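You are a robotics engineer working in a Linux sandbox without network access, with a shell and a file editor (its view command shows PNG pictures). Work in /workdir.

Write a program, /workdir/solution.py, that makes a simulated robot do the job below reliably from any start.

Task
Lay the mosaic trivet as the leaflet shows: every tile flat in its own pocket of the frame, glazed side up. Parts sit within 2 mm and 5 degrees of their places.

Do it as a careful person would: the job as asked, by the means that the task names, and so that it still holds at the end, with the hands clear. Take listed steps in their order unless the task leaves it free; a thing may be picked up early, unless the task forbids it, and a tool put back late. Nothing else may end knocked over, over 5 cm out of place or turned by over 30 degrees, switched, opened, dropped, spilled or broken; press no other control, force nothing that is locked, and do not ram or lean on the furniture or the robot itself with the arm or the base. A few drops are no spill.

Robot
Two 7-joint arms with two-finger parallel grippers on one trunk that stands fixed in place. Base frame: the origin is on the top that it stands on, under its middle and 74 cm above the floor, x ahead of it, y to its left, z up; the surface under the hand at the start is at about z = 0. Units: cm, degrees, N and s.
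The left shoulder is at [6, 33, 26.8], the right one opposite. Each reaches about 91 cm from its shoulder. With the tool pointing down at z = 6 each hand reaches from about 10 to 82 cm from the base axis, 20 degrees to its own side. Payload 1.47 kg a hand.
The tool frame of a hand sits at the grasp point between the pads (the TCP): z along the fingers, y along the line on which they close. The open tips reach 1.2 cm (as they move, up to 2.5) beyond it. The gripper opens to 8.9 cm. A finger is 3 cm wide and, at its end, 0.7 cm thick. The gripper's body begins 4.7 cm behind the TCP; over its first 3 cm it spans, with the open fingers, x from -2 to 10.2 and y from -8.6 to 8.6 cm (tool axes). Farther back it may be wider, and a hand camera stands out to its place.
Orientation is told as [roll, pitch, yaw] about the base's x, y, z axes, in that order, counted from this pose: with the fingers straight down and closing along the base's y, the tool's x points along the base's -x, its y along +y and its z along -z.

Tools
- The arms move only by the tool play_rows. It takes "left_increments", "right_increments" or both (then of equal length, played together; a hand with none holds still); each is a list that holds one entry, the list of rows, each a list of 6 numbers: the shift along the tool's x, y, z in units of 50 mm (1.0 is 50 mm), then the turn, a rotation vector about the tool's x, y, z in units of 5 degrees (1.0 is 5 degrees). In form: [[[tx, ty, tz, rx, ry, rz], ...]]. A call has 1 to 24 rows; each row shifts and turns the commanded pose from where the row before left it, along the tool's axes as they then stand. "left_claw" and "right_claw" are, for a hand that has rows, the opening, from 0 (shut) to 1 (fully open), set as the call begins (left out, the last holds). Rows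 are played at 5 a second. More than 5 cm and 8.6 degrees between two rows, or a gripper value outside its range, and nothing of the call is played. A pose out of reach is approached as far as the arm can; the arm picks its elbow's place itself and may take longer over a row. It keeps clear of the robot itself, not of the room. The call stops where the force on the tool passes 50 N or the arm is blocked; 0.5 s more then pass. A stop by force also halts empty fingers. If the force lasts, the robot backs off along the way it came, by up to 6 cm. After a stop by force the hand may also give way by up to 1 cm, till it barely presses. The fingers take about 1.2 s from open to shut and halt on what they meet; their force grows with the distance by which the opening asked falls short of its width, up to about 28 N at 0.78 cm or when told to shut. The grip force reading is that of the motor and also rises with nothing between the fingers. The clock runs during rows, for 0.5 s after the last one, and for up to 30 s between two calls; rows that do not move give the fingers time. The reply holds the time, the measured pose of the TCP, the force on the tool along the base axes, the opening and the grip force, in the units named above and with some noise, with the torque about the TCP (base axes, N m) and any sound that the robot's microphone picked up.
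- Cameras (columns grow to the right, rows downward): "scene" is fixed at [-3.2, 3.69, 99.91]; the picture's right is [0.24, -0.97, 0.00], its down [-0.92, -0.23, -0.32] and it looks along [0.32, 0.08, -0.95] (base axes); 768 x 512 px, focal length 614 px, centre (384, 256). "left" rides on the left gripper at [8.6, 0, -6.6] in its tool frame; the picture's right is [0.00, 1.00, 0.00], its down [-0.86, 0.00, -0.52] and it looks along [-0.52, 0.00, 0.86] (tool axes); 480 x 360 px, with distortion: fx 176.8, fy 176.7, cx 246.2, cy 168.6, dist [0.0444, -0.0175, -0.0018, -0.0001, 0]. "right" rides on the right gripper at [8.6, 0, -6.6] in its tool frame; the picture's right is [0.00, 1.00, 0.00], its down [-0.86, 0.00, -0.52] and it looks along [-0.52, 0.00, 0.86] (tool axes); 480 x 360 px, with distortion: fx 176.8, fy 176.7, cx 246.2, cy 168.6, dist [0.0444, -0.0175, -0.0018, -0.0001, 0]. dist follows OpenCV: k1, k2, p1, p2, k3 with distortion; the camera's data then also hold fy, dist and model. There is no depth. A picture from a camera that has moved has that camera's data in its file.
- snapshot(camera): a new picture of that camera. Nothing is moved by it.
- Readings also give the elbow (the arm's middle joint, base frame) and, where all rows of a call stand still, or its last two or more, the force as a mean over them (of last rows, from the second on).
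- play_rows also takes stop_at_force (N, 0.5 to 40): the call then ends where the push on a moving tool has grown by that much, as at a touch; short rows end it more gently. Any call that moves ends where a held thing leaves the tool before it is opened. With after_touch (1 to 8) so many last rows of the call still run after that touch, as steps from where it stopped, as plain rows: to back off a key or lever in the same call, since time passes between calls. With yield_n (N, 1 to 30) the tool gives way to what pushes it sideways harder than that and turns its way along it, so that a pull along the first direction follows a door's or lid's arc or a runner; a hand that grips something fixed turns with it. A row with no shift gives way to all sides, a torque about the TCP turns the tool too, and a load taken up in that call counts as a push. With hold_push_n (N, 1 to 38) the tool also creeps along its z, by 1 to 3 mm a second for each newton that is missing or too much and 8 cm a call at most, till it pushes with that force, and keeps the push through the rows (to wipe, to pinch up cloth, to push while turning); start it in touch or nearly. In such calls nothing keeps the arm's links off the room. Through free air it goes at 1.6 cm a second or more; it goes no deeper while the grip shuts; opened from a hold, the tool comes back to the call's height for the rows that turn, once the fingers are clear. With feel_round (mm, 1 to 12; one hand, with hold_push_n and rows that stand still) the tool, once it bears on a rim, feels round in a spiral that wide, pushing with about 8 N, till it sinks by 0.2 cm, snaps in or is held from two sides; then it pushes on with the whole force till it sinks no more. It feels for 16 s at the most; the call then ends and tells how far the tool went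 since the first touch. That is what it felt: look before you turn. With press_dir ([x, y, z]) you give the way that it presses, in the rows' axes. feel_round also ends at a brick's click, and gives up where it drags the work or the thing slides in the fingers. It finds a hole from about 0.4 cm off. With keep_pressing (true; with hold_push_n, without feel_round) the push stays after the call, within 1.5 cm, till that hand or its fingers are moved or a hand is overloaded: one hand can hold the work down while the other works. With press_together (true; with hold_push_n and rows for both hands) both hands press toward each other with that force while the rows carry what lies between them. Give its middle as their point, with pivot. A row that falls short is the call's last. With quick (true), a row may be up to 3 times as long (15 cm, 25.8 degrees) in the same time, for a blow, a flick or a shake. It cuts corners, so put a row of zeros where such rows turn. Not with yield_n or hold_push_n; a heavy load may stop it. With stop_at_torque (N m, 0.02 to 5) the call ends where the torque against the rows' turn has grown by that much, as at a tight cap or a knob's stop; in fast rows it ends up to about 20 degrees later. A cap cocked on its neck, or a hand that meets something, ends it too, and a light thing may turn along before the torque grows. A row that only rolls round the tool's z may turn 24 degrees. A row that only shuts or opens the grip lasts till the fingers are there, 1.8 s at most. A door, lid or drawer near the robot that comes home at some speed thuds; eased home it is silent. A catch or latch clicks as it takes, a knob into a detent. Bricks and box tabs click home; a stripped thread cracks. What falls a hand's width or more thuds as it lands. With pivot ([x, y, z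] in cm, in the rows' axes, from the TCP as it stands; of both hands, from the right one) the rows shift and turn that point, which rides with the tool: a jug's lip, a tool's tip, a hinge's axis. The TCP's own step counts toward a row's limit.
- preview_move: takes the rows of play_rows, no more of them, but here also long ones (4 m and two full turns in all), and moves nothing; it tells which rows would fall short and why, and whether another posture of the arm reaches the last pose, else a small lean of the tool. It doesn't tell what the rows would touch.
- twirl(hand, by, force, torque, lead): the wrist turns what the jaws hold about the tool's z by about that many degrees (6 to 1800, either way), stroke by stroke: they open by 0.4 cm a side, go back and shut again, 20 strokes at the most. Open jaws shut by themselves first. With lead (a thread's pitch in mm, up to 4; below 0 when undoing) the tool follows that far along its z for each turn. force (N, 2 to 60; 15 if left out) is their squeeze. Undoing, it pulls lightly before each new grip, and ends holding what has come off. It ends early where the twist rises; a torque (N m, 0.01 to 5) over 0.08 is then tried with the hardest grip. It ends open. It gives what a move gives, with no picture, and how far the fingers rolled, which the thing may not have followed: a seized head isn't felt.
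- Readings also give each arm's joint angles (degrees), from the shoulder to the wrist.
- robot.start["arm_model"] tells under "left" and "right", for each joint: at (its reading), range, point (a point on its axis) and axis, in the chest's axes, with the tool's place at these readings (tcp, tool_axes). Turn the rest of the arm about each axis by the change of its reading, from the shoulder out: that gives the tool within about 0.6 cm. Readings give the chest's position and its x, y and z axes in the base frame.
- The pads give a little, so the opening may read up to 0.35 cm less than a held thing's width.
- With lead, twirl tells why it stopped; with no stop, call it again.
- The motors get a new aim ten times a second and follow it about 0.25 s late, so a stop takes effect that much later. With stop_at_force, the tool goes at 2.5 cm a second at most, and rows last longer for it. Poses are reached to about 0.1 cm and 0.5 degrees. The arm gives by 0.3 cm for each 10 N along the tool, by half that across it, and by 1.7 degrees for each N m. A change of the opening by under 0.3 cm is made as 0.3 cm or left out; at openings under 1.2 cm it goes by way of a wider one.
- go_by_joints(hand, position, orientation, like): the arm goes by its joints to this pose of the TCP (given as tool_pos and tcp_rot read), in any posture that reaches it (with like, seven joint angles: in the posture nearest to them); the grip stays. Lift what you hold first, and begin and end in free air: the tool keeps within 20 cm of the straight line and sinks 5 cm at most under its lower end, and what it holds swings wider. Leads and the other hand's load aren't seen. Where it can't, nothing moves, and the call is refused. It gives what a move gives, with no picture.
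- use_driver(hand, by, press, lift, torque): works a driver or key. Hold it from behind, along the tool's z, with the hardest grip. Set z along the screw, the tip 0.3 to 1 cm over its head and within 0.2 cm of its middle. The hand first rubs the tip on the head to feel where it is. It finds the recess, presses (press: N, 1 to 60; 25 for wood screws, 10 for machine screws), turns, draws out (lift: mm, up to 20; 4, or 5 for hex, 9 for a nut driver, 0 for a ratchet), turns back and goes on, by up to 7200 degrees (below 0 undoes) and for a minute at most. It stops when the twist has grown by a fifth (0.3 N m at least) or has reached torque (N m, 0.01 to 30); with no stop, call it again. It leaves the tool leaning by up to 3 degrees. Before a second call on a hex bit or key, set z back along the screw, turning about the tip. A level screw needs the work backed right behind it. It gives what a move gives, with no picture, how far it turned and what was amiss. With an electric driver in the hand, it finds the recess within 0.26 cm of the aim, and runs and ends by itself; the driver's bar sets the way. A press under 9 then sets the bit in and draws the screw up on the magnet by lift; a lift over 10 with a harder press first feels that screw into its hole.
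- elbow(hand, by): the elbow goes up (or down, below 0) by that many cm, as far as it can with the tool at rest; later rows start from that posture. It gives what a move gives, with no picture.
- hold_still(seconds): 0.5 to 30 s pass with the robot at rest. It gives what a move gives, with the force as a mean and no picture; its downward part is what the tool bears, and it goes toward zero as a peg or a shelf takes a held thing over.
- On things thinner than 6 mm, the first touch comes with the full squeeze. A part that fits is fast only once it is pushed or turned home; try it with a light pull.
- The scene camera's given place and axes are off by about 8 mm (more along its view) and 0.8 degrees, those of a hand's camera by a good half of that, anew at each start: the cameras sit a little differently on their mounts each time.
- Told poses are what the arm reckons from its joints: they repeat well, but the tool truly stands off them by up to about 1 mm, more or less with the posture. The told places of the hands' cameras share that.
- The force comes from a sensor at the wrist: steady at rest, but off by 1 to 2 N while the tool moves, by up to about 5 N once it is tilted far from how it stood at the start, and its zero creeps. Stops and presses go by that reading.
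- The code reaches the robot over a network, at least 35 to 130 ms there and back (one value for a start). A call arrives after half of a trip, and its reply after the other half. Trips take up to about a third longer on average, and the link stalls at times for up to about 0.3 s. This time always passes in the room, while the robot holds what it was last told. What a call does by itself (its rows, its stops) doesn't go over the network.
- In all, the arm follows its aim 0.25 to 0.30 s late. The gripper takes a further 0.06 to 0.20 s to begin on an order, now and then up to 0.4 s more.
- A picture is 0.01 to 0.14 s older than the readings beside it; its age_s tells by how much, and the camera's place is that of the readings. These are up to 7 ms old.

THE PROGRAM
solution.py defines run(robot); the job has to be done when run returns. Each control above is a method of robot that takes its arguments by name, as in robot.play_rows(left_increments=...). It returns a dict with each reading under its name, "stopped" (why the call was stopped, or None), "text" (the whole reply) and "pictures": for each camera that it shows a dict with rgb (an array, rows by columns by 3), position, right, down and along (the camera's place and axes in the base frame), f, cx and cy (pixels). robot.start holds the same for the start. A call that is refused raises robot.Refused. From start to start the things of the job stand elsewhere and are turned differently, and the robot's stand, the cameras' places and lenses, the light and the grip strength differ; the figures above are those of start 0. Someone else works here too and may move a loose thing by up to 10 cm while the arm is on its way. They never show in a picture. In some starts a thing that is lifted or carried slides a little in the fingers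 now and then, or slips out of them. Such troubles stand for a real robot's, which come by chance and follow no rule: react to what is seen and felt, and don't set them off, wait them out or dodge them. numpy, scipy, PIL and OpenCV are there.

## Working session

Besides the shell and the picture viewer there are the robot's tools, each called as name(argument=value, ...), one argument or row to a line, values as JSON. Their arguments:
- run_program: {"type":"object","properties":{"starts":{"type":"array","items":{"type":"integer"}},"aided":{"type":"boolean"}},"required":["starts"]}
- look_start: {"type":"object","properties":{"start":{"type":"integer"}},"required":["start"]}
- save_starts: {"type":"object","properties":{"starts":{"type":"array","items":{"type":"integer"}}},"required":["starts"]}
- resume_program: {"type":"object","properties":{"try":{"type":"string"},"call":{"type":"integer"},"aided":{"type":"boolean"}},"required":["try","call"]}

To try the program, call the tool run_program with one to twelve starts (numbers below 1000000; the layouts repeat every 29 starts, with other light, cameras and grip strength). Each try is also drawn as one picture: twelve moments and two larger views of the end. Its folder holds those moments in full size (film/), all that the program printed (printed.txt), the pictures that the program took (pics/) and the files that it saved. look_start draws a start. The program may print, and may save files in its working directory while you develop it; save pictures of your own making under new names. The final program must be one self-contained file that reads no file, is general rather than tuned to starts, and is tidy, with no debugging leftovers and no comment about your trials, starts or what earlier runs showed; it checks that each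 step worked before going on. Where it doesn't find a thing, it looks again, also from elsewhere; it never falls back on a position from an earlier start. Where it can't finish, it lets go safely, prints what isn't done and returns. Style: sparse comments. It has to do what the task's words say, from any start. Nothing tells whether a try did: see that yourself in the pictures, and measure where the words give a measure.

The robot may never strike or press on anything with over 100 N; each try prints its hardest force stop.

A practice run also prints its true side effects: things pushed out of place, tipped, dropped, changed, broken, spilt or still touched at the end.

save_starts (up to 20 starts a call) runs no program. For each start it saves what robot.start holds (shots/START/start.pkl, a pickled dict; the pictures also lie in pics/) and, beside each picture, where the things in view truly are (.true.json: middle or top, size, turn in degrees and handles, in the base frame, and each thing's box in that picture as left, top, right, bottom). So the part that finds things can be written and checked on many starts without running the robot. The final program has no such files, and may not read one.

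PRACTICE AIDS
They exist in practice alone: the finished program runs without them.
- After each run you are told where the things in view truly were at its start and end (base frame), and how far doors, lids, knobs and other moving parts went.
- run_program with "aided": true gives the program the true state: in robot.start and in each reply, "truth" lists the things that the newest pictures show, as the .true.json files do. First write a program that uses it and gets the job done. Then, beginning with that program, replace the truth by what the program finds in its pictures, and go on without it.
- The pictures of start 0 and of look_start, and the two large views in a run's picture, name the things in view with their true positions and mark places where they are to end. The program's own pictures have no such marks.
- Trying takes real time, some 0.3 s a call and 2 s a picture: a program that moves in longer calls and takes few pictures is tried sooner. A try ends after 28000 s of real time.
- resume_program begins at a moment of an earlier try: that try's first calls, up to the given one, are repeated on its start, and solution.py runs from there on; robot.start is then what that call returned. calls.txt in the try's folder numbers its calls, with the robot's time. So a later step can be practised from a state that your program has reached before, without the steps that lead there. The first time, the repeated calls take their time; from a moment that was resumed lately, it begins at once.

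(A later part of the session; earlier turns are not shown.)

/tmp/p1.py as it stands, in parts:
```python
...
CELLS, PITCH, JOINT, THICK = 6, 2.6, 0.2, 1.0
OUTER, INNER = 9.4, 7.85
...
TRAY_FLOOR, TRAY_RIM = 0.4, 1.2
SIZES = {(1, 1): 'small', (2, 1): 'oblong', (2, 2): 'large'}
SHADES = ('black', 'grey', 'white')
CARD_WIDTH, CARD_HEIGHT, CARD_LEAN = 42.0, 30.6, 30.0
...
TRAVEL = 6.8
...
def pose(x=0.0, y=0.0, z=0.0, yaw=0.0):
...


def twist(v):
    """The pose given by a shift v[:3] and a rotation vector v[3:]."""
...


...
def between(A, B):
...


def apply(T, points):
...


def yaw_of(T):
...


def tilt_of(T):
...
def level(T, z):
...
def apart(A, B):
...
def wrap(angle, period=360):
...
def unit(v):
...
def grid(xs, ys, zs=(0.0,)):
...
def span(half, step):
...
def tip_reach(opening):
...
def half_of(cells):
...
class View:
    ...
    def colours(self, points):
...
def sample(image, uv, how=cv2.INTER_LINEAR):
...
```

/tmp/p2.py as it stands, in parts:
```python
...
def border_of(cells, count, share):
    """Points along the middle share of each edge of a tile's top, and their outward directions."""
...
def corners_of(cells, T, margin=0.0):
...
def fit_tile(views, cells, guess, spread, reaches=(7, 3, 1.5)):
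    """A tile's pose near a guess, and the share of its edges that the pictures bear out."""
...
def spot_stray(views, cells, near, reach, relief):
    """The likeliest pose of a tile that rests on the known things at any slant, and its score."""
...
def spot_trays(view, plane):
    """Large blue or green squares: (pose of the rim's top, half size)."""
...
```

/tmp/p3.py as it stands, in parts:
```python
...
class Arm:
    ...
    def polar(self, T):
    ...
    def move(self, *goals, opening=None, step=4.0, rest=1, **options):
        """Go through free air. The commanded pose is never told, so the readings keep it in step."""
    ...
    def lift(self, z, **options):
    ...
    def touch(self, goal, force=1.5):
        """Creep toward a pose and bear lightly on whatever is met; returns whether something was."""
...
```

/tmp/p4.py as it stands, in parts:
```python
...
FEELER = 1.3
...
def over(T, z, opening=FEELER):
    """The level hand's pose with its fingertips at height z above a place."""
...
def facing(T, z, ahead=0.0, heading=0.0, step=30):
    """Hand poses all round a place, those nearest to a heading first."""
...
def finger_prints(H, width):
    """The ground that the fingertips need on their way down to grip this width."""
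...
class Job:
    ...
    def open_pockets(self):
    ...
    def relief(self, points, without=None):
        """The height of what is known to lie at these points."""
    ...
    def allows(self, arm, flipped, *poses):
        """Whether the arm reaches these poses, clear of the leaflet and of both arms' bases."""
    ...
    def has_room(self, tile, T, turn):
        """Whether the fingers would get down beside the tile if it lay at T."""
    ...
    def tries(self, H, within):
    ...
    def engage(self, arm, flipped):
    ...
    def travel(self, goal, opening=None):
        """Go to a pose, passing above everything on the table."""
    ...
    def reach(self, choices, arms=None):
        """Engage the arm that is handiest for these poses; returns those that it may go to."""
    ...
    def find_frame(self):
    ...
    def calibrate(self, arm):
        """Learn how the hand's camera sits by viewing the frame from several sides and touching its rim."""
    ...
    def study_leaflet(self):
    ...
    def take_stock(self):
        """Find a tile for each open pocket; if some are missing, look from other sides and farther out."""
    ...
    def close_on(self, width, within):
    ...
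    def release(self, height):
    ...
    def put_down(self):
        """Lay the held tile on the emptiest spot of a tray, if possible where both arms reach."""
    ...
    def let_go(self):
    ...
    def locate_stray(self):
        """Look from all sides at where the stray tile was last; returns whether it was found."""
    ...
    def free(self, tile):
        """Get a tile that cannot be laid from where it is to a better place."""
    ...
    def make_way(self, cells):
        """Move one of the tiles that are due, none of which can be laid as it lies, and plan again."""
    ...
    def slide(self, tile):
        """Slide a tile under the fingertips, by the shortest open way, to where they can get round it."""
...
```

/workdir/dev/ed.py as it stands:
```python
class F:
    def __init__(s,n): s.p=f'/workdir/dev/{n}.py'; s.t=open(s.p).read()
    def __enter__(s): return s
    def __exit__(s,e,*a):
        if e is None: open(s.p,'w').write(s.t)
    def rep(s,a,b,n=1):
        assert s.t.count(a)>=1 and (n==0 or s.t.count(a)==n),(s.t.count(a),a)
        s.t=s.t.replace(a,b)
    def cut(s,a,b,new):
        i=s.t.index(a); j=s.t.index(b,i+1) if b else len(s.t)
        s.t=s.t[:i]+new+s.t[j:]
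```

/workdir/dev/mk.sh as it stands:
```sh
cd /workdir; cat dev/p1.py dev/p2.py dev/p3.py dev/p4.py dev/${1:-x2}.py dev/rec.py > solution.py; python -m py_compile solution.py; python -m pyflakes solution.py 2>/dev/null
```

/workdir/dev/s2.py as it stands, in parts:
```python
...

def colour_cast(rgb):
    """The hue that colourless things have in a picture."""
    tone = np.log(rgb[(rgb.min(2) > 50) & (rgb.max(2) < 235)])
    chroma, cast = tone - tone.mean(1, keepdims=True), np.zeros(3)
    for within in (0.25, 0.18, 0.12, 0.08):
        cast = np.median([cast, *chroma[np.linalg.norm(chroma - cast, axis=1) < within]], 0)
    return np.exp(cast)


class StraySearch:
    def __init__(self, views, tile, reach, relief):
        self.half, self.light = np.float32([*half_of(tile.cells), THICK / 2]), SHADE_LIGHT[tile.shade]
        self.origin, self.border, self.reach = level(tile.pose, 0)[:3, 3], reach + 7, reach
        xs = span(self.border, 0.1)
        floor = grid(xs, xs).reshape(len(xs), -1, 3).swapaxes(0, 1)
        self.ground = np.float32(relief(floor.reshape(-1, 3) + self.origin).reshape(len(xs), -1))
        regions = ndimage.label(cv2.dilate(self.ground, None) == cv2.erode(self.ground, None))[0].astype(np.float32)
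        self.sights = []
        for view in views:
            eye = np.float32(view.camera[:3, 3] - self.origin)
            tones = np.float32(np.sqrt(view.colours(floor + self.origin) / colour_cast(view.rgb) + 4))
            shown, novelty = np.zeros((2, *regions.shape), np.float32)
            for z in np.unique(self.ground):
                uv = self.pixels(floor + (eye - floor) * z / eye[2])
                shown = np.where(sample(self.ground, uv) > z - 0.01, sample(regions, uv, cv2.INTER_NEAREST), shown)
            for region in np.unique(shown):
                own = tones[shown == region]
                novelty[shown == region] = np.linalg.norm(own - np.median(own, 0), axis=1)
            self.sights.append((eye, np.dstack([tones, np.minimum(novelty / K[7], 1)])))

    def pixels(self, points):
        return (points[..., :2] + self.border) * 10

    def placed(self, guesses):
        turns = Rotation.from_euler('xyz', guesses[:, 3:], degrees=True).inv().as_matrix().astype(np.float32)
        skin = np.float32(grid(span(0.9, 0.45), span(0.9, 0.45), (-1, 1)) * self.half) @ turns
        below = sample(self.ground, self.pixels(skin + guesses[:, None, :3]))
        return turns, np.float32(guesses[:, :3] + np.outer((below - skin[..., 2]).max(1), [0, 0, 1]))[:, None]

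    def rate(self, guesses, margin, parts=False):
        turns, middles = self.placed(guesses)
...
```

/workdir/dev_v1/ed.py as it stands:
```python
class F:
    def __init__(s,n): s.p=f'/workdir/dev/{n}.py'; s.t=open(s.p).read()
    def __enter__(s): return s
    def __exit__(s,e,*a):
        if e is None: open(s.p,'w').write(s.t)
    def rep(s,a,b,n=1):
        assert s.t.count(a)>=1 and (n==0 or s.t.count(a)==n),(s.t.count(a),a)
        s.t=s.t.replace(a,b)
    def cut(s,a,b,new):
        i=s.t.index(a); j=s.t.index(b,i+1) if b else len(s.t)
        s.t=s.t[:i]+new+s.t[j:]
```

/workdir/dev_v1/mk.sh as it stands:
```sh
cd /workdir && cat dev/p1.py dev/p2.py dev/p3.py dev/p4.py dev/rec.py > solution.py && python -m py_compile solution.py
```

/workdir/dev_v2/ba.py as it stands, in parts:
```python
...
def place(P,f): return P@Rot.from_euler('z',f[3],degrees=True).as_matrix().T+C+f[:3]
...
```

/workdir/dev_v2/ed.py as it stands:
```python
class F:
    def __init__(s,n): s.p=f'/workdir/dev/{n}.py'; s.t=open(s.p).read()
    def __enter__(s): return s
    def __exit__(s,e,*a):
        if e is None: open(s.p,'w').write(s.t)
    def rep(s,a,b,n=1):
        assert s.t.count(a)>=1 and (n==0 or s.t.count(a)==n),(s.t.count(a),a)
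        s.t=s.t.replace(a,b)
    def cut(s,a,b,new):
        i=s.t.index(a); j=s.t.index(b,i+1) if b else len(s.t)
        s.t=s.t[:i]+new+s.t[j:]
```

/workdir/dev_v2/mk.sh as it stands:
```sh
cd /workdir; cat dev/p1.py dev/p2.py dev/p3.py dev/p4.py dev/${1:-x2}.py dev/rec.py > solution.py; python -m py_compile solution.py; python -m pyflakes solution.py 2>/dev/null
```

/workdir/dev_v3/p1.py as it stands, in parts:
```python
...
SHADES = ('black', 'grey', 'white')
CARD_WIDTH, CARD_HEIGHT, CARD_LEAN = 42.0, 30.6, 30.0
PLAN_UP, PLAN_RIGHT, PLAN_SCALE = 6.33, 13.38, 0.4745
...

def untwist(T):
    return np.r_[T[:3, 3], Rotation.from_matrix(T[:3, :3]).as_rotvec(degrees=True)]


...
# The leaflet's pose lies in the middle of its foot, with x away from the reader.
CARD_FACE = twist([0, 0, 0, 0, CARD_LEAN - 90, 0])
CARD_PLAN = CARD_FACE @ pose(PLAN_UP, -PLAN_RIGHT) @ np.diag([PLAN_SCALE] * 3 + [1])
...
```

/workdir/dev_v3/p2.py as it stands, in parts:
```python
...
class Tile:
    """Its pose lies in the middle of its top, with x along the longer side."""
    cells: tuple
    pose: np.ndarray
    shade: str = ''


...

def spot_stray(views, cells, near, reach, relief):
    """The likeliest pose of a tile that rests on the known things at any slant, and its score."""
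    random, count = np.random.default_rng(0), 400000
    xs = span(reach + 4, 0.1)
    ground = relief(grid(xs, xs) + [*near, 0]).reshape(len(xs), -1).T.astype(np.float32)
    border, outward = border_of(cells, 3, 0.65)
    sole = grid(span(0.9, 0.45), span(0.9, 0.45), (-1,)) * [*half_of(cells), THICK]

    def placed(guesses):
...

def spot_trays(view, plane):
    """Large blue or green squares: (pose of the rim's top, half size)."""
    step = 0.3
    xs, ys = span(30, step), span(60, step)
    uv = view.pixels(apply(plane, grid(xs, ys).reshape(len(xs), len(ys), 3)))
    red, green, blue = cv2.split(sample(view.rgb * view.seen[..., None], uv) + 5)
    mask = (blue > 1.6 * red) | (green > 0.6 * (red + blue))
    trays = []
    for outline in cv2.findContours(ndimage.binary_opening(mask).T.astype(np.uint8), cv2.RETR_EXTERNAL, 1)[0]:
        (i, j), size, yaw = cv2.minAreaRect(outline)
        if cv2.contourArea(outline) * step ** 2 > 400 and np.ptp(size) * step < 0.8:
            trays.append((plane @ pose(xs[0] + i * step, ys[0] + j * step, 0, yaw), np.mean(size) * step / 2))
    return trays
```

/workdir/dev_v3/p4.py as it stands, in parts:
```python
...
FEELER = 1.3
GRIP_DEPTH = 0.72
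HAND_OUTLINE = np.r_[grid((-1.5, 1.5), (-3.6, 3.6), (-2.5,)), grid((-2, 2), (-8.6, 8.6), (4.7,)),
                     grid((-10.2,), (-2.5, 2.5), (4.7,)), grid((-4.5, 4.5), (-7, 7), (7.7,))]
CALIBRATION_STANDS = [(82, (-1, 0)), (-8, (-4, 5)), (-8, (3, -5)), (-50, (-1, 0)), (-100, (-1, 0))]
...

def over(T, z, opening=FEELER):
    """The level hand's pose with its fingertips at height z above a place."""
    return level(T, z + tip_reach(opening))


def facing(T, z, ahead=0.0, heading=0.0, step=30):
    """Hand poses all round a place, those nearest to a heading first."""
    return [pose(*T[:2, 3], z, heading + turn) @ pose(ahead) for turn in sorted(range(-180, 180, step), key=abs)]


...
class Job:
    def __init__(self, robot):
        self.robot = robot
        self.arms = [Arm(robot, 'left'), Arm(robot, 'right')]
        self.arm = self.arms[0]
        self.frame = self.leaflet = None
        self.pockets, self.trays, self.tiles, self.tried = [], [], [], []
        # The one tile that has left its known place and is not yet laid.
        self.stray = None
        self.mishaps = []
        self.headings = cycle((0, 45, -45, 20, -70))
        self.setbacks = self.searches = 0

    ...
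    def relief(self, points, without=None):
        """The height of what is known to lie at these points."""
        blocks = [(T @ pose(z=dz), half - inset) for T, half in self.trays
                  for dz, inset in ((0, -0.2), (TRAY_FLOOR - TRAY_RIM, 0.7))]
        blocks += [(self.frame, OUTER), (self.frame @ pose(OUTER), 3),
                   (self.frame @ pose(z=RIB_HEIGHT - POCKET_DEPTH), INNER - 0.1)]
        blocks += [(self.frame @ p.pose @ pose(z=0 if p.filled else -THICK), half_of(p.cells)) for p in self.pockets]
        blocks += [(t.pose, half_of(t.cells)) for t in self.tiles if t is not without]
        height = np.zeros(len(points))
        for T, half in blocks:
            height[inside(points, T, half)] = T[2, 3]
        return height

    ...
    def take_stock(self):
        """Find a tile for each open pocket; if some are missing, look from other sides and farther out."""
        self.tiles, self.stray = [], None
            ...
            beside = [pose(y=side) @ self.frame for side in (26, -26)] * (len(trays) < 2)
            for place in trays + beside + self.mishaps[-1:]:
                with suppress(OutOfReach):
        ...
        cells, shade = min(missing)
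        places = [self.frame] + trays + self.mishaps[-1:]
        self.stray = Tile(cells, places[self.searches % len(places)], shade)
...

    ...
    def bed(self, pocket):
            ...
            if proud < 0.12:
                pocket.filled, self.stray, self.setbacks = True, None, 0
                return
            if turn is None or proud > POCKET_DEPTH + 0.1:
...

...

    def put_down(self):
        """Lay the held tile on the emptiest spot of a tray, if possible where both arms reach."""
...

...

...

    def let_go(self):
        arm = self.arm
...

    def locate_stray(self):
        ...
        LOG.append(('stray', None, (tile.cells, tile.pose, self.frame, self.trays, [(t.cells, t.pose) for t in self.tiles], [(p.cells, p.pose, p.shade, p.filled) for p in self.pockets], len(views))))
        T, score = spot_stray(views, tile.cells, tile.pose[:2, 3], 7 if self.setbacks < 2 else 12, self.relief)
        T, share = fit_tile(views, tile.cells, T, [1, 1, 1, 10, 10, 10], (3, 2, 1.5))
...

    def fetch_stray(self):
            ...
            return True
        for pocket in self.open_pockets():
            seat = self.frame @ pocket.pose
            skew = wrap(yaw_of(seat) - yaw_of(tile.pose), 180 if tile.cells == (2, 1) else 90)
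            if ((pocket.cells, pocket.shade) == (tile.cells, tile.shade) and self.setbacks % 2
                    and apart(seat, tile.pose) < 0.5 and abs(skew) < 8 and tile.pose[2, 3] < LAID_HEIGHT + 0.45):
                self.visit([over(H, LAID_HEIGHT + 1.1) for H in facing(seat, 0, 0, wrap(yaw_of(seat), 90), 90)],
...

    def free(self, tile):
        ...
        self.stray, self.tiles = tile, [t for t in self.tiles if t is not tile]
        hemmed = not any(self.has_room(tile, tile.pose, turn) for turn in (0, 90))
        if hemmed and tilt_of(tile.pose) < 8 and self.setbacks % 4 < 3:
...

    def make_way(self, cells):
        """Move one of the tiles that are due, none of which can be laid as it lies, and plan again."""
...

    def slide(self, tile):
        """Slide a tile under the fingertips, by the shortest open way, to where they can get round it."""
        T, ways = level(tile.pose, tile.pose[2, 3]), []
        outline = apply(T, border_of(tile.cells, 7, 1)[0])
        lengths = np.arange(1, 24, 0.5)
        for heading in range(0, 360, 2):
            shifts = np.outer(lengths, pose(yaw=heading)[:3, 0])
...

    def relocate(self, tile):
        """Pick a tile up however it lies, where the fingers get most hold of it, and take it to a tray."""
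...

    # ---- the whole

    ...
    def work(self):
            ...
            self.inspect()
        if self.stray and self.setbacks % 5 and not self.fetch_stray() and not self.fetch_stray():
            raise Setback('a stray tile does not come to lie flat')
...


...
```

```bash
cd /workdir && python - <<'E'
import sys; sys.path.insert(0,'dev')
from ed import F
with F('p1') as f:
    f.rep("""CARD_WIDTH, CARD_HEIGHT""","""GLAZE_LIGHT, BACK_COLOUR = dict(zip(SHADES, (50, 140, 215))), (158, 140, 106)
CARD_WIDTH, CARD_HEIGHT""")
    f.rep("""def untwist(T):""","""def tipped(roll=0.0, pitch=0.0):
    return twist([0, 0, 0, roll, pitch, 0])


def untwist(T):""")
    f.rep("twist([0, 0, 0, 0, CARD_LEAN - 90, 0])","tipped(pitch=CARD_LEAN - 90)")
with F('p2') as f:
    f.rep('''"""Its pose lies in the middle of its top, with x along the longer side."""
    cells: tuple
    pose: np.ndarray
    shade: str = ''
''','''"""Its pose lies in the middle of its glazed side, with x along the longer edge."""
    cells: tuple
    pose: np.ndarray
    shade: str = ''

    def upper_face(self):
        """The pose of whichever face is on top, and the tile's half sizes along that pose's axes."""
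        middle = self.pose @ pose(z=-THICK / 2)
        turns = [tipped(roll) for roll in range(0, 360, 90)] + [tipped(pitch=90), tipped(pitch=-90)]
        turn = max(turns, key=lambda R: (middle @ R)[2, 2] * (1 + 0.7 * abs(R[2, 2])))
        half = abs([*half_of(self.cells), THICK / 2] @ turn[:3, :3])
        return middle @ turn @ pose(z=half[2]), half
''')
    f.cut("def spot_stray(","def spot_trays(",'''def colour_cast(rgb):
    """The hue that colourless things have in a picture."""
    tone = np.log(rgb[(rgb.min(2) > 50) & (rgb.max(2) < 235)])
    chroma, cast = tone - tone.mean(1, keepdims=True), np.zeros(3)
    for within in (0.25, 0.18, 0.12, 0.08):
        cast = np.median([cast, *chroma[np.linalg.norm(chroma - cast, axis=1) < within]], 0)
    return np.exp(cast)


class StraySearch:
    """Finds a tile that rests on the known things, any way up. A guess is a shift and three angles."""

    def __init__(self, views, tile, reach, relief, doubted):
        self.half, self.reach = np.float32([*half_of(tile.cells), THICK / 2]), reach
        self.origin = level(tile.pose, 0)[:3, 3]
        self.doubted = np.reshape(doubted, (-1, 1, 2)) - self.origin[:2]
        self.paints = np.full((2, 1, 3, 1, 3), np.sqrt(GLAZE_LIGHT[tile.shade]), np.float32)
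        self.paints[1, :, 2] = np.sqrt(BACK_COLOUR)
        xs = span(reach + 7, 0.1)
        floor = grid(xs, xs).reshape(len(xs), -1, 3).swapaxes(0, 1) + self.origin
        self.ground = np.float32(relief(floor.reshape(-1, 3)).reshape(len(xs), -1))
        self.sights = [(np.float32(view.camera[:3, 3] - self.origin),
                        np.float32(np.sqrt(view.colours(floor) / colour_cast(view.rgb) + 4))) for view in views]

    def pixels(self, points):
        return (points[..., :2] + self.reach + 7) * 10

    def placed(self, guesses):
        """The tile's axes and its middle for each guess."""
        axes = np.float32(Rotation.from_euler('xyz', guesses[:, 3:], degrees=True).inv().as_matrix())
        skin = np.float32(grid(span(0.9, 0.45), span(0.9, 0.45), (-1, 1)) * self.half) @ axes
        below = sample(self.ground, self.pixels(skin + guesses[:, None, :3]))
        return axes, np.float32(guesses[:, :3] + np.outer((below - skin[..., 2]).max(1), [0, 0, 1]))[:, None]

    def probes(self, margin):
        """For a view from one corner: points on either side of the edges, then five on each face."""
        rim = self.half * [np.roll((t, *signs), axis) for axis in (0, 1)
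                           for signs in ((1, -1), (-1, 1), (1, 1)) for t in (-0.6, 0, 0.6)]
        nudge = margin * np.repeat([(0, 1, -1), (1, 0, -1)], 9, 0)
        inner = np.maximum(self.half - margin - 0.1, 0.2)
        faces = [np.where(np.arange(3) == axis, self.half, np.roll((0, u, v), axis) * inner)
                 for axis in range(3) for u, v in ((0, 0), (-1, -1), (-1, 1), (1, -1), (1, 1))]
        return np.float32(np.r_[rim - nudge, rim + nudge, faces])

    def rate(self, guesses, probes):
        """How well outline and colours fit: one row for the guesses as they are, one for them turned over."""
        axes, middles = self.placed(guesses)
        scores = []
        for eye, image in self.sights:
            ray = (eye - middles) @ axes.swapaxes(1, 2)
            points = probes * np.sign(ray) @ axes + middles - eye
            tones = sample(image, self.pixels(eye - points * eye[2] / points[..., 2:])) + 0.01
            step = np.linalg.norm(tones[:, :18] - tones[:, 18:36], axis=2)
            edges = (step / (step + 1)).reshape(-1, 2, 3, 3).mean(3)
            outline = edges[..., :2].prod((1, 2)) ** 0.25 + 0.3 * edges.mean((1, 2))
            faces = tones[:, 36:].reshape(-1, 3, 5, 3)
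            area = np.maximum(abs(ray[:, 0]) / self.half - 1, 1e-3)
            area /= area.sum(1, keepdims=True)
            ratio = np.log(faces / self.paints)
            rough = np.linalg.norm(faces - faces.mean(2, keepdims=True), axis=3)
            tint = np.maximum(np.ptp(ratio, axis=4) * faces[..., 1] - 0.5, 0)
            light = np.maximum(abs((area * ratio.mean((3, 4))).sum(2)) - 0.25, 0)
            fits = outline - (area * (0.22 * rough + 0.3 * tint).mean(3)).sum(2) - 0.8 * light
            scores.append(np.where(ray[:, 0, 2] > 0, fits, fits[::-1]))
        standing = abs(axes[..., 2]) @ self.half / self.half[1]
        doubts = (np.linalg.norm(self.doubted - guesses[:, :2], axis=2) < 2).sum(0)
        distance = np.hypot(guesses[:, 0], guesses[:, 1])
        return np.mean(scores, 0) - 0.15 * standing - guesses[:, 2] ** 2 - 0.08 * (doubts + distance / self.reach)

    def best(self):
        """The likeliest pose and its score."""
        random, count = np.random.default_rng(0), 4000 * self.reach ** 2
        guesses = random.uniform(-1, 1, (count, 6)) * [self.reach, self.reach, 0, 1, 1, 90]
        guesses[:, 3:5] *= random.choice([(0, 0), (20, 20), (50, 25), (100, 10)], count)
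        probes = self.probes(0.45)
        scores = np.concatenate([self.rate(part, probes).max(0) for part in np.split(guesses, count // 1000)])
        for keep, margin in ((400, 0.35), (150, 0.25), (50, 0.2), (20, 0.15), (10, 0.15), (5, 0.15)):
            broods = guesses[np.argsort(-scores)[:keep], None] + margin * (
                random.normal(size=(keep, 150, 6)) * np.linspace(0, 1, 150)[:, None] * [1, 1, 1, 25, 25, 25])
            probes = self.probes(margin)
            rates = np.array([self.rate(brood, probes).max(0) for brood in broods])
            guesses, scores = broods[np.arange(keep), rates.argmax(1)], rates.max(1)
        guess = guesses[[scores.argmax()]]
        (axes,), ((middle,),) = self.placed(guess)
        T = pose(*middle + self.origin)
        T[:3, :3] = axes.T
        return T @ tipped(180 * self.rate(guess, probes).argmax()) @ pose(z=THICK / 2), scores.max()


''')
with F('p4') as f:
    f.rep("GRIP_DEPTH = 0.72\n","GRIP_DEPTH = 0.72\nTAKE_LEAN, LEAVE_LEAN = -22, 65\n")
    f.cut("def over(","def facing(",'''def over(T, z, opening=FEELER, lean=0):
    """The hand's pose with its fingertips at height z above a place."""
    return level(T, z) @ tipped(pitch=lean) @ pose(z=tip_reach(opening))


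''')
    f.rep("        self.mishaps = []\n","        self.lost_at, self.doubted = [], []\n")
    f.rep("""        blocks += [(self.frame, OUTER), (self.frame @ pose(OUTER), 3),
""","""        blocks += [(self.leaflet @ pose(10, 0, 9), (10, CARD_WIDTH / 2))]
        blocks += [(self.frame, OUTER), (self.frame @ pose(OUTER), 3),
""")
    f.rep("trays + beside + self.mishaps[-1:]","trays + beside + self.lost_at")
    f.rep("[self.frame] + trays + self.mishaps[-1:]","self.lost_at + [self.frame] + trays")
    f.rep("""                pocket.filled, self.stray, self.setbacks = True, None, 0
""","""                pocket.filled, self.stray, self.doubted = True, None, []
                self.setbacks = self.searches = 0
""")
    f.cut("    def put_down(","    def let_go(",'''    def put_down(self, lean=0):
        """Leave the held tile on the emptiest spot of a tray, if possible where both arms reach."""
        arm = self.arm
        height = min(arm.tips(), TRAVEL + 3)
        self.engage(arm, arm.flipped and not lean)

        def merit(H):
            room = min([apart(H, t.pose) - np.hypot(*half_of(t.cells)) for t in self.tiles] + [5])
            shared = all(26 < a.polar(H)[0] < 64 for a in self.arms)
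            inward = unit(between(H, self.frame)[:3, 3])[0] * abs(H[1, 0])
            return room + shared + 3 * inward * bool(lean) - apart(H, self.stray.pose) / 100 - abs(yaw_of(H)) / 500

        spots = [H for tray, half in self.trays for x, y, _ in grid(span(half - 5, 1), span(half - 5, 1))
                 for H in facing(tray @ pose(x, y), 0, step=90)]
        spot = next((H for H in sorted(spots, key=merit, reverse=True)
                     if self.allows(arm, arm.flipped, over(H, THICK, lean=lean))), self.stray.pose)
        self.travel(over(spot, height))
        if lean:
            arm.move(over(spot, height, lean=lean))
            print('  lean', untwist(spot), arm.joints)
        for _ in range(8):
            if arm.touch(pose(z=-1.4) @ arm.aim):
                break
        print('  down', apply(arm.hand, (0, 0, -tip_reach(arm.opening))), arm.push)
        self.stray.pose = spot
        self.release(TRAVEL)

''')
    f.cut("        T, score = spot_stray(","        for pocket in self.open_pockets():\n            seat",'''        T, score = StraySearch(views, tile, 12 if self.searches else 7, self.relief, self.doubted).best()
        if tilt_of(T) < 50:
            T = fit_tile(views, tile.cells, T, [1, 1, 1, 10, 10, 10], (3, 2, 1.5))[0]
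        print('STRAY', tile.cells, len(views), untwist(T)[:3], round(tilt_of(T)), round(score, 2))
        middle = apply(T, [(0, 0, -THICK / 2)])
        if score < max(0.35, 0.55 - 0.04 * self.setbacks) or middle[0, 2] < self.relief(middle)[0]:
            return False
        tile.pose = T
        return True

    def fetch_stray(self):
        """Take a step toward getting the stray tile flat and glazed side up; returns whether none is left."""
        tile = self.stray
        found = self.locate_stray()
        if not self.searches:
            self.lost_at = [tile.pose]
        if not found or tilt_of(tile.pose) < 8 and tile.pose[2, 3] < TRAY_FLOOR + THICK + 0.2:
            return True
''')
    f.rep("""            if ((pocket.cells, pocket.shade) == (tile.cells, tile.shade) and self.setbacks % 2
""","""            if ((pocket.cells, pocket.shade) == (tile.cells, tile.shade) and self.setbacks % 2 and tilt_of(tile.pose) < 25
""")
    f.cut("        hemmed = not any(","    def make_way(",'''        T = tile.upper_face()[0]
        hemmed = not any(self.has_room(tile, T, turn) for turn in (0, 90))
        if hemmed and abs(wrap(tilt_of(tile.pose), 180)) < 8 and self.setbacks % 4 < 3:
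            self.slide(tile, level(T, T[2, 3]))
        else:
            self.relocate(tile)

''')
    f.rep("def slide(self, tile):","def slide(self, tile, T):")
    f.rep("""        T, ways = level(tile.pose, tile.pose[2, 3]), []
        outline = apply(T, border_of(tile.cells, 7, 1)[0])
        lengths = np.arange(1, 24, 0.5)
""","""        outline = apply(T, border_of(tile.cells, 7, 1)[0])
        lengths, ways = np.arange(1, 24, 0.5), []
""")
    f.cut("    def relocate(","    # ---- the whole",'''    def grasps(self, tile):
        """Ways to grip a tile however it lies, those with most hold first: (hand's pose, width)."""
        (face, half), upended, grasps = tile.upper_face(), tilt_of(tile.pose) > 55, []
        for turn in range(0, 360, 90):
            length, width = 2 * np.roll(half[:2], turn // 90)
            for shift in span(length / 2 + 0.4, 0.2):
                T = face @ pose(yaw=turn) @ pose(shift)
                H = pose(*apply(T, (0, 0, -half[2] / 2)), yaw_of(T @ pose(yaw=90)) - 90)
                pads = np.clip([-1, 1], -length / 2 - shift, length / 2 - shift)
                edge = apply(T, grid(pads, (-width / 2, width / 2)))[:, 2].reshape(2, 2).max(0).min()
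                floors = [self.relief(finger_prints(H @ pose(x), width)).max() for x in (0, -0.3, 0.3)]
                hold = np.clip(edge - floors, 0, 0.7).mean()
                cost = (0.3 * abs(shift) / length + 0.5 * abs(T[2, 1]) + 0.3 * self.tries(H, 0.3) - hold
                        + 0.3 * upended * between(H, tile.pose)[0, 2] + abs(yaw_of(H)) / 2000)
                lean = TAKE_LEAN * (tilt_of(tile.pose) > 160 and hold > 0.65)
                depth = max(floors[0] - 0.2, edge - 1.2, H[2, 3] - 0.6)
                grasps.append((cost, H, over(H, depth, width, lean), width))
        return [grasp[1:] for grasp in sorted(grasps, key=lambda grasp: grasp[0])]

    def relocate(self, tile):
        """Take a tile to a tray; if it is upended, the hand leans so as to roll it by a quarter turn."""
        grasps = self.grasps(tile)
        ways = list(product([arm for arm in self.arms if arm.calibrated], (True, False)))
        spot, H, width = next((g for g in grasps if any(self.allows(*way, g[1]) for way in ways)), grasps[0])
        print('RELOCATE', spot[:3, 3], round(yaw_of(H)), round(tilt_of(H)), width)
        self.tried.append(spot)
        self.doubted.append(spot[:2, 3])
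        self.reach([H])
        top, tips = corners_of(tile.cells, tile.pose)[:, 2].max(), apply(H, (0, 0, -tip_reach(width)))[2]
        self.travel(pose(z=top + 0.8 - tips) @ H, width + 0.9)
        self.arm.touch(H, 2)
        self.close_on(width, 0.5)
        self.doubted = []
        self.arm.lift(TRAVEL + 2 * tile.upper_face()[1][2])
        rolled = tilt_of(tipped(pitch=LEAVE_LEAN) @ between(H, tile.pose))
        self.put_down(LEAVE_LEAN * (tilt_of(tile.pose) > max(55, rolled + 30) and rolled < 105))

''')
    f.rep("if self.stray and self.setbacks % 5 and not self.fetch_stray() and not self.fetch_stray():","if self.stray and self.setbacks % 5 and not any(self.fetch_stray() for _ in range(6)):")
    f.rep("(hand's pose, width)","(spot, hand's pose, width)")
E
cat > dev/x5.py <<'E'

def FAULT(job):
    return np.eye(4)

def run(robot):
    job = Job(robot)
    job.let_go(); job.find_frame()
    for arm in job.arms:
        job.calibrate(arm)
        if job.leaflet is None: job.study_leaflet()
    rng = np.random.default_rng(int(robot.start['pictures']['left']['rgb'].sum()))
    for cells in SIZES:
        try:
            job.take_stock()
            c = [t for t in job.tiles if t.cells == cells and job.has_room(t, t.pose, 0) and job.has_room(t, t.pose, 90)]
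            tile = c[rng.integers(len(c))]
            print('TILE', cells, tile.shade, tile.pose[:2, 3])
            for k in range(3):
                tile.pose = tile.pose @ pose(z=-THICK) @ tipped(180)
                job.free(tile)
                job.locate_stray()
                if tilt_of(tile.pose) > 150: break
            print('BACK')
            for k in range(4):
                job.free(tile)
                job.locate_stray()
                if tilt_of(tile.pose) < 10: break
        except (Setback, robot.Refused) as e:
            print('Setback:', e); job.let_go()
    print('The end')
E
bash dev/mk.sh x5
```

```text
(no output)
```

run_program(
  starts=[2,3,12,21],
  aided=true,
)

```text
start 2: the program crashed; ended at 375 s after 130 calls; force stops 0; side effects: tile is still touched; picture: runs/023_start2/film.png
truly, at the start (base frame, cm): trivet frame middle [31.0, 20.0, 1.1], turned -90.0 degrees; large black tile middle [39.8, 55.8, 0.9], turned -93.0 degrees; large white tile middle [38.0, 2.4, 0.9], turned -83.0 degrees; large grey tile middle [22.3, 38.3, 0.9], turned -88.0 degrees; large black tile middle [23.4, -13.8, 0.9], turned 10.0 degrees; oblong white tile middle [37.7, 38.3, 0.9], turned -84.0 degrees; oblong black tile middle [38.8, -11.4, 0.9], turned 19.0 degrees; oblong white tile middle [28.8, 44.5, 0.9], turned -124.0 degrees; oblong black tile middle [28.3, -3.2, 0.9], turned 2.0 degrees; oblong white tile middle [22.3, 53.7, 0.9], turned -94.0 degrees; oblong grey tile middle [22.7, 1.6, 0.9], turned -4.0 degrees; small grey tile middle [35.0, 48.7, 0.9], turned 152.0 degrees; small grey tile middle [35.8, -16.3, 0.9], turned 59.0 degrees; small white tile middle [32.6, 56.5, 0.9], turned 94.0 degrees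; small grey tile middle [30.3, 2.0, 0.9], turned -94.0 degrees; small black tile middle [30.0, 38.3, 0.9], turned -86.0 degrees
truly, at the end (base frame, cm): trivet frame middle [31.0, 20.0, 1.1], turned -90.0 degrees; large black tile middle [39.8, 55.8, 0.9], turned -93.0 degrees; large white tile middle [35.7, -1.0, 2.9], turned -1.0 degrees; large grey tile middle [22.3, 38.3, 0.9], turned -88.0 degrees; large black tile middle [23.4, -13.8, 0.9], turned 10.0 degrees; oblong white tile middle [37.8, 37.9, 0.9], turned -90.0 degrees; oblong black tile middle [38.8, -11.4, 0.9], turned 19.0 degrees; oblong white tile middle [28.8, 44.5, 0.9], turned -124.0 degrees; oblong black tile middle [28.3, -3.2, 0.9], turned 2.0 degrees; oblong white tile middle [22.3, 53.7, 0.9], turned -94.0 degrees; oblong grey tile middle [22.6, 1.6, 0.9], turned -4.0 degrees; small grey tile middle [35.0, 48.7, 0.9], turned 152.0 degrees; small grey tile middle [35.8, -16.3, 0.9], turned 59.0 degrees; small white tile middle [32.6, 56.5, 0.9], turned 94.0 degrees; small grey tile middle [30.3, 2.0, 0.9], turned -94.0 degrees; small black tile middle [31.0, -12.6, 0.9], turned -90.0 degrees
Traceback (most recent call last):
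  File "solution.py", line 1333, in run
    job.free(tile)
    ~~~~~~~~^^^^^^
  File "solution.py", line 1183, in free
    self.slide(tile, level(T, T[2, 3]))
    ~~~~~~~~~~^^^^^^^^^^^^^^^^^^^^^^^^^
  File "solution.py", line 1216, in slide
    H = self.visit([over(H, T[2, 3] + 0.6) for H in stands[:8]], opening=0.3)
  File "solution.py", line 863, in visit
    self.travel(goal, opening)
    ~~~~~~~~~~~^^^^^^^^^^^^^^^
  File "solution.py", line 844, in travel
    arm.move(up, across, opening=opening, rest=2)
    ~~~~~~~~^^^^^^^^^^^^^^^^^^^^^^^^^^^^^^^^^^^^^
  File "solution.py", line 661, in move
    raise FellShort(f'the {self.side} arm fell short')
<run_path>.FellShort: the right arm fell short

During handling of the above exception, another exception occurred:

Traceback (most recent call last):
  File "solution.py", line 1379, in run
    _run(Proxy())
    ~~~~^^^^^^^^^
  File "solution.py", line 1342, in run
    print('Setback:', e); job.let_go()
                          ~~~~~~~~~~^^
  File "solution.py", line 1132, in let_go
    arm.lift(TRAVEL if arm.held_width else TRAVEL + 2)
    ~~~~~~~~^^^^^^^^^^^^^^^^^^^^^^^^^^^^^^^^^^^^^^^^^^
  File "solution.py", line 667, in lift
    self.move(level(self.aim, max(z, self.aim[2, 3])), step=1.5, **options)
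    ~~~~~~~~~^^^^^^^^^^^^^^^^^^^^^^^^^^^^^^^^^^^^^^^^^^^^^^^^^^^^^^^^^^^^^^
  File "solution.py", line 655, in move
    self.play(path[1:] + path[-1:] * rest, opening, **options)
    ~~~~~~~~~^^^^^^^^^^^^^^^^^^^^^^^^^^^^^^^^^^^^^^^^^^^^^^^^^
  File "solution.py", line 648, in play
    raise Stopped(reply['stopped'])
<run_path>.Stopped: stopped in row 2 (right hand): the held thing left the tool; the commanded pose is now the measured one

start 3: the program crashed; ended at 128 s after 57 calls; force stops 0; side effects: none; picture: runs/023_start3/film.png
truly, at the start (base frame, cm): trivet frame middle [36.0, 20.0, 1.1], turned -90.0 degrees; large black tile middle [42.7, 53.7, 0.9], turned -4.0 degrees; large white tile middle [43.1, 0.6, 0.9], turned -92.0 degrees; large grey tile middle [27.3, 38.3, 0.9], turned -88.0 degrees; large black tile middle [28.5, -10.8, 0.9], turned -11.0 degrees; oblong white tile middle [42.7, 38.3, 0.9], turned -84.0 degrees; oblong black tile middle [44.5, -15.4, 0.9], turned 94.0 degrees; oblong white tile middle [32.4, 45.8, 0.9], turned 110.0 degrees; oblong black tile middle [40.4, -5.9, 0.9], turned -10.0 degrees; oblong white tile middle [27.3, 53.7, 0.9], turned -94.0 degrees; oblong grey tile middle [27.8, 2.4, 0.9], turned -13.0 degrees; small grey tile middle [40.5, 46.4, 0.9], turned -170.0 degrees; small grey tile middle [36.4, -12.1, 0.9], turned 9.0 degrees; small white tile middle [33.6, 56.6, 0.9], turned 98.0 degrees; small grey tile middle [35.5, 1.5, 0.9], turned -103.0 degrees; small black tile middle [35.0, 38.3, 0.9], turned -86.0 degrees
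truly, at the end (base frame, cm): trivet frame middle [36.0, 20.0, 1.1], turned -90.0 degrees; large black tile middle [42.7, 53.7, 0.9], turned -4.0 degrees; large white tile middle [43.1, 0.7, 0.9], turned -92.0 degrees; large grey tile middle [27.3, 38.3, 0.9], turned -88.0 degrees; oblong white tile middle [42.7, 38.3, 0.9], turned -84.0 degrees; oblong white tile middle [32.4, 45.8, 0.9], turned 110.0 degrees; oblong white tile middle [27.3, 53.7, 0.9], turned -94.0 degrees; oblong grey tile middle [27.8, 2.4, 0.9], turned -13.0 degrees; small grey tile middle [40.5, 46.4, 0.9], turned -170.0 degrees; small white tile middle [33.6, 56.6, 0.9], turned 98.0 degrees; small grey tile middle [30.5, -3.0, 0.9], turned -112.0 degrees; small black tile middle [35.0, 38.3, 0.9], turned -86.0 degrees; small black tile middle [26.5, 47.0, 0.9], turned -170.0 degrees; blue tile tray middle [34.6, -6.1, 0.6], turned -96.0 degrees; trivet leaflet middle [61.5, 20.0, 13.3], turned -90.0 degrees; green tile tray middle [35.0, 46.0, 0.6], turned -90.0 degrees
Traceback (most recent call last):
  File "solution.py", line 1333, in run
    job.free(tile)
    ~~~~~~~~^^^^^^
  File "solution.py", line 1185, in free
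    self.relocate(tile)
    ~~~~~~~~~~~~~^^^^^^
  File "solution.py", line 1255, in relocate
    self.close_on(width, 0.5)
    ~~~~~~~~~~~~~^^^^^^^^^^^^
  File "solution.py", line 1043, in close_on
    raise Setback('the fingers did not close on the tile')
<run_path>.Setback: the fingers did not close on the tile

During handling of the above exception, another exception occurred:

Traceback (most recent call last):
  File "solution.py", line 1379, in run
    _run(Proxy())
    ~~~~^^^^^^^^^
  File "solution.py", line 1342, in run
    print('Setback:', e); job.let_go()
                          ~~~~~~~~~~^^
  File "solution.py", line 1132, in let_go
    arm.lift(TRAVEL if arm.held_width else TRAVEL + 2)
    ~~~~~~~~^^^^^^^^^^^^^^^^^^^^^^^^^^^^^^^^^^^^^^^^^^
  File "solution.py", line 667, in lift
    self.move(level(self.aim, max(z, self.aim[2, 3])), step=1.5, **options)
    ~~~~~~~~~^^^^^^^^^^^^^^^^^^^^^^^^^^^^^^^^^^^^^^^^^^^^^^^^^^^^^^^^^^^^^^
  File "solution.py", line 655, in move
    self.play(path[1:] + path[-1:] * rest, opening, **options)
    ~~~~~~~~~^^^^^^^^^^^^^^^^^^^^^^^^^^^^^^^^^^^^^^^^^^^^^^^^^
  File "solution.py", line 648, in play
    raise Stopped(reply['stopped'])
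<run_path>.Stopped: stopped in row 2 (left hand): the held thing left the tool; the commanded pose is now the measured one

start 12: the program crashed; ended at 165 s after 71 calls; force stops 0; side effects: tile is still touched; picture: runs/023_start12/film.png
truly, at the start (base frame, cm): trivet frame middle [36.0, 5.0, 1.1], turned -90.0 degrees; large black tile middle [41.7, 37.2, 0.9], turned 50.0 degrees; large white tile middle [42.7, -13.3, 0.9], turned -86.0 degrees; large grey tile middle [27.3, 23.3, 0.9], turned -88.0 degrees; large black tile middle [27.3, -28.7, 0.9], turned 7.0 degrees; oblong white tile middle [42.7, 23.3, 0.9], turned -84.0 degrees; oblong black tile middle [44.3, -27.8, 0.9], turned 50.0 degrees; oblong white tile middle [35.0, 31.0, 0.9], turned -3.0 degrees; oblong black tile middle [37.6, -28.6, 0.9], turned -175.0 degrees; oblong white tile middle [29.7, 40.2, 0.9], turned -59.0 degrees; oblong grey tile middle [27.3, -13.3, 0.9], turned -7.0 degrees; small grey tile middle [42.7, 31.0, 0.9], turned -83.0 degrees; small grey tile middle [43.3, -19.8, 0.9], turned 102.0 degrees; small white tile middle [35.0, 38.7, 0.9], turned -5.0 degrees; small grey tile middle [35.0, -13.3, 0.9], turned -97.0 degrees; small black tile middle [35.0, 23.3, 0.9], turned -86.0 degrees
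truly, at the end (base frame, cm): trivet frame middle [36.0, 5.0, 1.1], turned -90.0 degrees; large black tile middle [41.7, 37.2, 0.9], turned 50.0 degrees; large white tile middle [42.7, -13.3, 0.9], turned -86.0 degrees; large grey tile middle [27.3, 23.3, 0.9], turned -88.0 degrees; large black tile middle [27.3, -28.7, 0.9], turned 7.0 degrees; oblong white tile middle [42.7, 23.3, 0.9], turned -84.0 degrees; oblong black tile middle [44.3, -27.8, 0.9], turned 50.0 degrees; oblong white tile middle [35.0, 31.0, 0.9], turned -3.0 degrees; oblong black tile middle [37.6, -28.6, 0.9], turned -175.0 degrees; oblong white tile middle [29.7, 40.2, 0.9], turned -59.0 degrees; oblong grey tile middle [27.3, -13.3, 0.9], turned -7.0 degrees; small grey tile middle [42.7, 31.0, 0.9], turned -83.0 degrees; small grey tile middle [43.3, -19.8, 0.9], turned 102.0 degrees; small white tile middle [35.0, 38.7, 0.9], turned -5.0 degrees; small grey tile middle [35.0, -13.3, 0.9], turned -97.0 degrees; small black tile middle [32.9, -65.4, 27.2], turned 170.0 degrees
 line 1104, in put_down
    self.engage(arm, arm.flipped and not lean)
    ~~~~~~~~~~~^^^^^^^^^^^^^^^^^^^^^^^^^^^^^^^
  File "solution.py", line 837, in engage
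    arm.park(flipped)
    ~~~~~~~~^^^^^^^^^
  File "solution.py", line 708, in park
    self.read(self.robot.go_by_joints(hand=self.side, position=out[:3, 3].tolist(), like=like,
              ~~~~~~~~~~~~~~~~~~~~~~~^^^^^^^^^^^^^^^^^^^^^^^^^^^^^^^^^^^^^^^^^^^^^^^^^^^^^^^^^
                                      orientation=[0, 0, heading if flipped else 2 * heading]))
                                      ^^^^^^^^^^^^^^^^^^^^^^^^^^^^^^^^^^^^^^^^^^^^^^^^^^^^^^^^
  File "solution.py", line 1360, in call
    r = getattr(robot, name)(**kw)
           ~~~~~~~~~~~~^^
Refused: it found no way there; nothing moved

During handling of the above exception, another exception occurred:

Traceback (most recent call last):
  File "solution.py", line 1379, in run
    _run(Proxy())
    ~~~~^^^^^^^^^
  File "solution.py", line 1342, in run
    print('Setback:', e); job.let_go()
                          ~~~~~~~~~~^^
  File "solution.py", line 1134, in let_go
    self.put_down()
    ~~~~~~~~~~~~~^^
  File "solution.py", line 1104, in put_down
    self.engage(arm, arm.flipped and not lean)
    ~~~~~~~~~~~^^^^^^^^^^^^^^^^^^^^^^^^^^^^^^^
  File "solution.py", line 837, in engage
    arm.park(flipped)
    ~~~~~~~~^^^^^^^^^
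  File "solution.py", line 708, in park
    self.read(self.robot.go_by_joints(hand=self.side, position=out[:3, 3].tolist(), like=like,
              ~~~~~~~~~~~~~~~~~~~~~~~^^^^^^^^^^^^^^^^^^^^^^^^^^^^^^^^^^^^^^^^^^^^^^^^^^^^^^^^^
  File "solution.py", line 1360, in call
    r = getattr(robot, name)(**kw)
Refused: it found no way there; nothing moved

start 21: the program crashed; ended at 313 s after 109 calls; force stops 0; side effects: none; picture: runs/023_start21/film.png
truly, at the start (base frame, cm): trivet frame middle [36.0, 10.0, 1.1], turned -90.0 degrees; large black tile middle [42.7, 36.6, 0.9], turned 38.0 degrees; large white tile middle [42.7, -8.3, 0.9], turned -86.0 degrees; large grey tile middle [27.3, 28.3, 0.9], turned -88.0 degrees; large black tile middle [26.4, -22.6, 0.9], turned 104.0 degrees; oblong white tile middle [42.7, 28.3, 0.9], turned -84.0 degrees; oblong black tile middle [40.2, -25.8, 0.9], turned -93.0 degrees; oblong white tile middle [33.1, 34.4, 0.9], turned 170.0 degrees; oblong black tile middle [36.6, -13.8, 0.9], turned 104.0 degrees; oblong white tile middle [27.3, 43.7, 0.9], turned -94.0 degrees; oblong grey tile middle [27.3, -8.3, 0.9], turned -7.0 degrees; small grey tile middle [36.2, 41.2, 0.9], turned 105.0 degrees; small grey tile middle [43.4, -14.7, 0.9], turned -171.0 degrees; small white tile middle [31.7, 43.6, 0.9], turned 138.0 degrees; small grey tile middle [35.0, -8.3, 0.9], turned -97.0 degrees; small black tile middle [35.0, 28.3, 0.9], turned -86.0 degrees
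truly, at the end (base frame, cm): trivet frame middle [36.0, 10.0, 1.1], turned -90.0 degrees; large black tile middle [42.7, 36.6, 0.9], turned 38.0 degrees; large white tile middle [42.7, -8.1, 0.9], turned -85.0 degrees; large grey tile middle [27.3, 28.3, 0.9], turned -88.0 degrees; large black tile middle [26.4, -22.6, 0.9], turned 104.0 degrees; oblong white tile middle [42.7, 28.3, 0.9], turned -84.0 degrees; oblong black tile middle [40.2, -25.8, 0.9], turned -93.0 degrees; oblong white tile middle [33.1, 34.4, 0.9], turned 170.0 degrees; oblong black tile middle [36.6, -13.8, 0.9], turned 104.0 degrees; oblong white tile middle [27.3, 43.7, 0.9], turned -94.0 degrees; oblong grey tile middle [27.3, -8.3, 0.9], turned -7.0 degrees; small grey tile middle [36.2, 41.2, 0.9], turned 105.0 degrees; small grey tile middle [37.8, -19.1, 0.9], turned 91.0 degrees; small white tile middle [31.7, 43.6, 0.9], turned 138.0 degrees; small grey tile middle [35.0, -8.3, 0.9], turned -97.0 degrees; small black tile middle [35.0, 28.3, 0.9], turned -86.0 degrees
Traceback (most recent call last):
  File "solution.py", line 1338, in run
    job.free(tile)
    ~~~~~~~~^^^^^^
  File "solution.py", line 1185, in free
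    self.relocate(tile)
    ~~~~~~~~~~~~~^^^^^^
  File "solution.py", line 1255, in relocate
    self.close_on(width, 0.5)
    ~~~~~~~~~~~~~^^^^^^^^^^^^
  File "solution.py", line 1043, in close_on
    raise Setback('the fingers did not close on the tile')
<run_path>.Setback: the fingers did not close on the tile

During handling of the above exception, another exception occurred:

Traceback (most recent call last):
  File "solution.py", line 1379, in run
    _run(Proxy())
    ~~~~^^^^^^^^^
  File "solution.py", line 1342, in run
    print('Setback:', e); job.let_go()
                          ~~~~~~~~~~^^
  File "solution.py", line 1132, in let_go
    arm.lift(TRAVEL if arm.held_width else TRAVEL + 2)
    ~~~~~~~~^^^^^^^^^^^^^^^^^^^^^^^^^^^^^^^^^^^^^^^^^^
  File "solution.py", line 667, in lift
    self.move(level(self.aim, max(z, self.aim[2, 3])), step=1.5, **options)
    ~~~~~~~~~^^^^^^^^^^^^^^^^^^^^^^^^^^^^^^^^^^^^^^^^^^^^^^^^^^^^^^^^^^^^^^
  File "solution.py", line 655, in move
    self.play(path[1:] + path[-1:] * rest, opening, **options)
    ~~~~~~~~~^^^^^^^^^^^^^^^^^^^^^^^^^^^^^^^^^^^^^^^^^^^^^^^^^
  File "solution.py", line 648, in play
    raise Stopped(reply['stopped'])
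<run_path>.Stopped: stopped in row 2 (right hand): the held thing left the tool; the commanded pose is now the measured one
```

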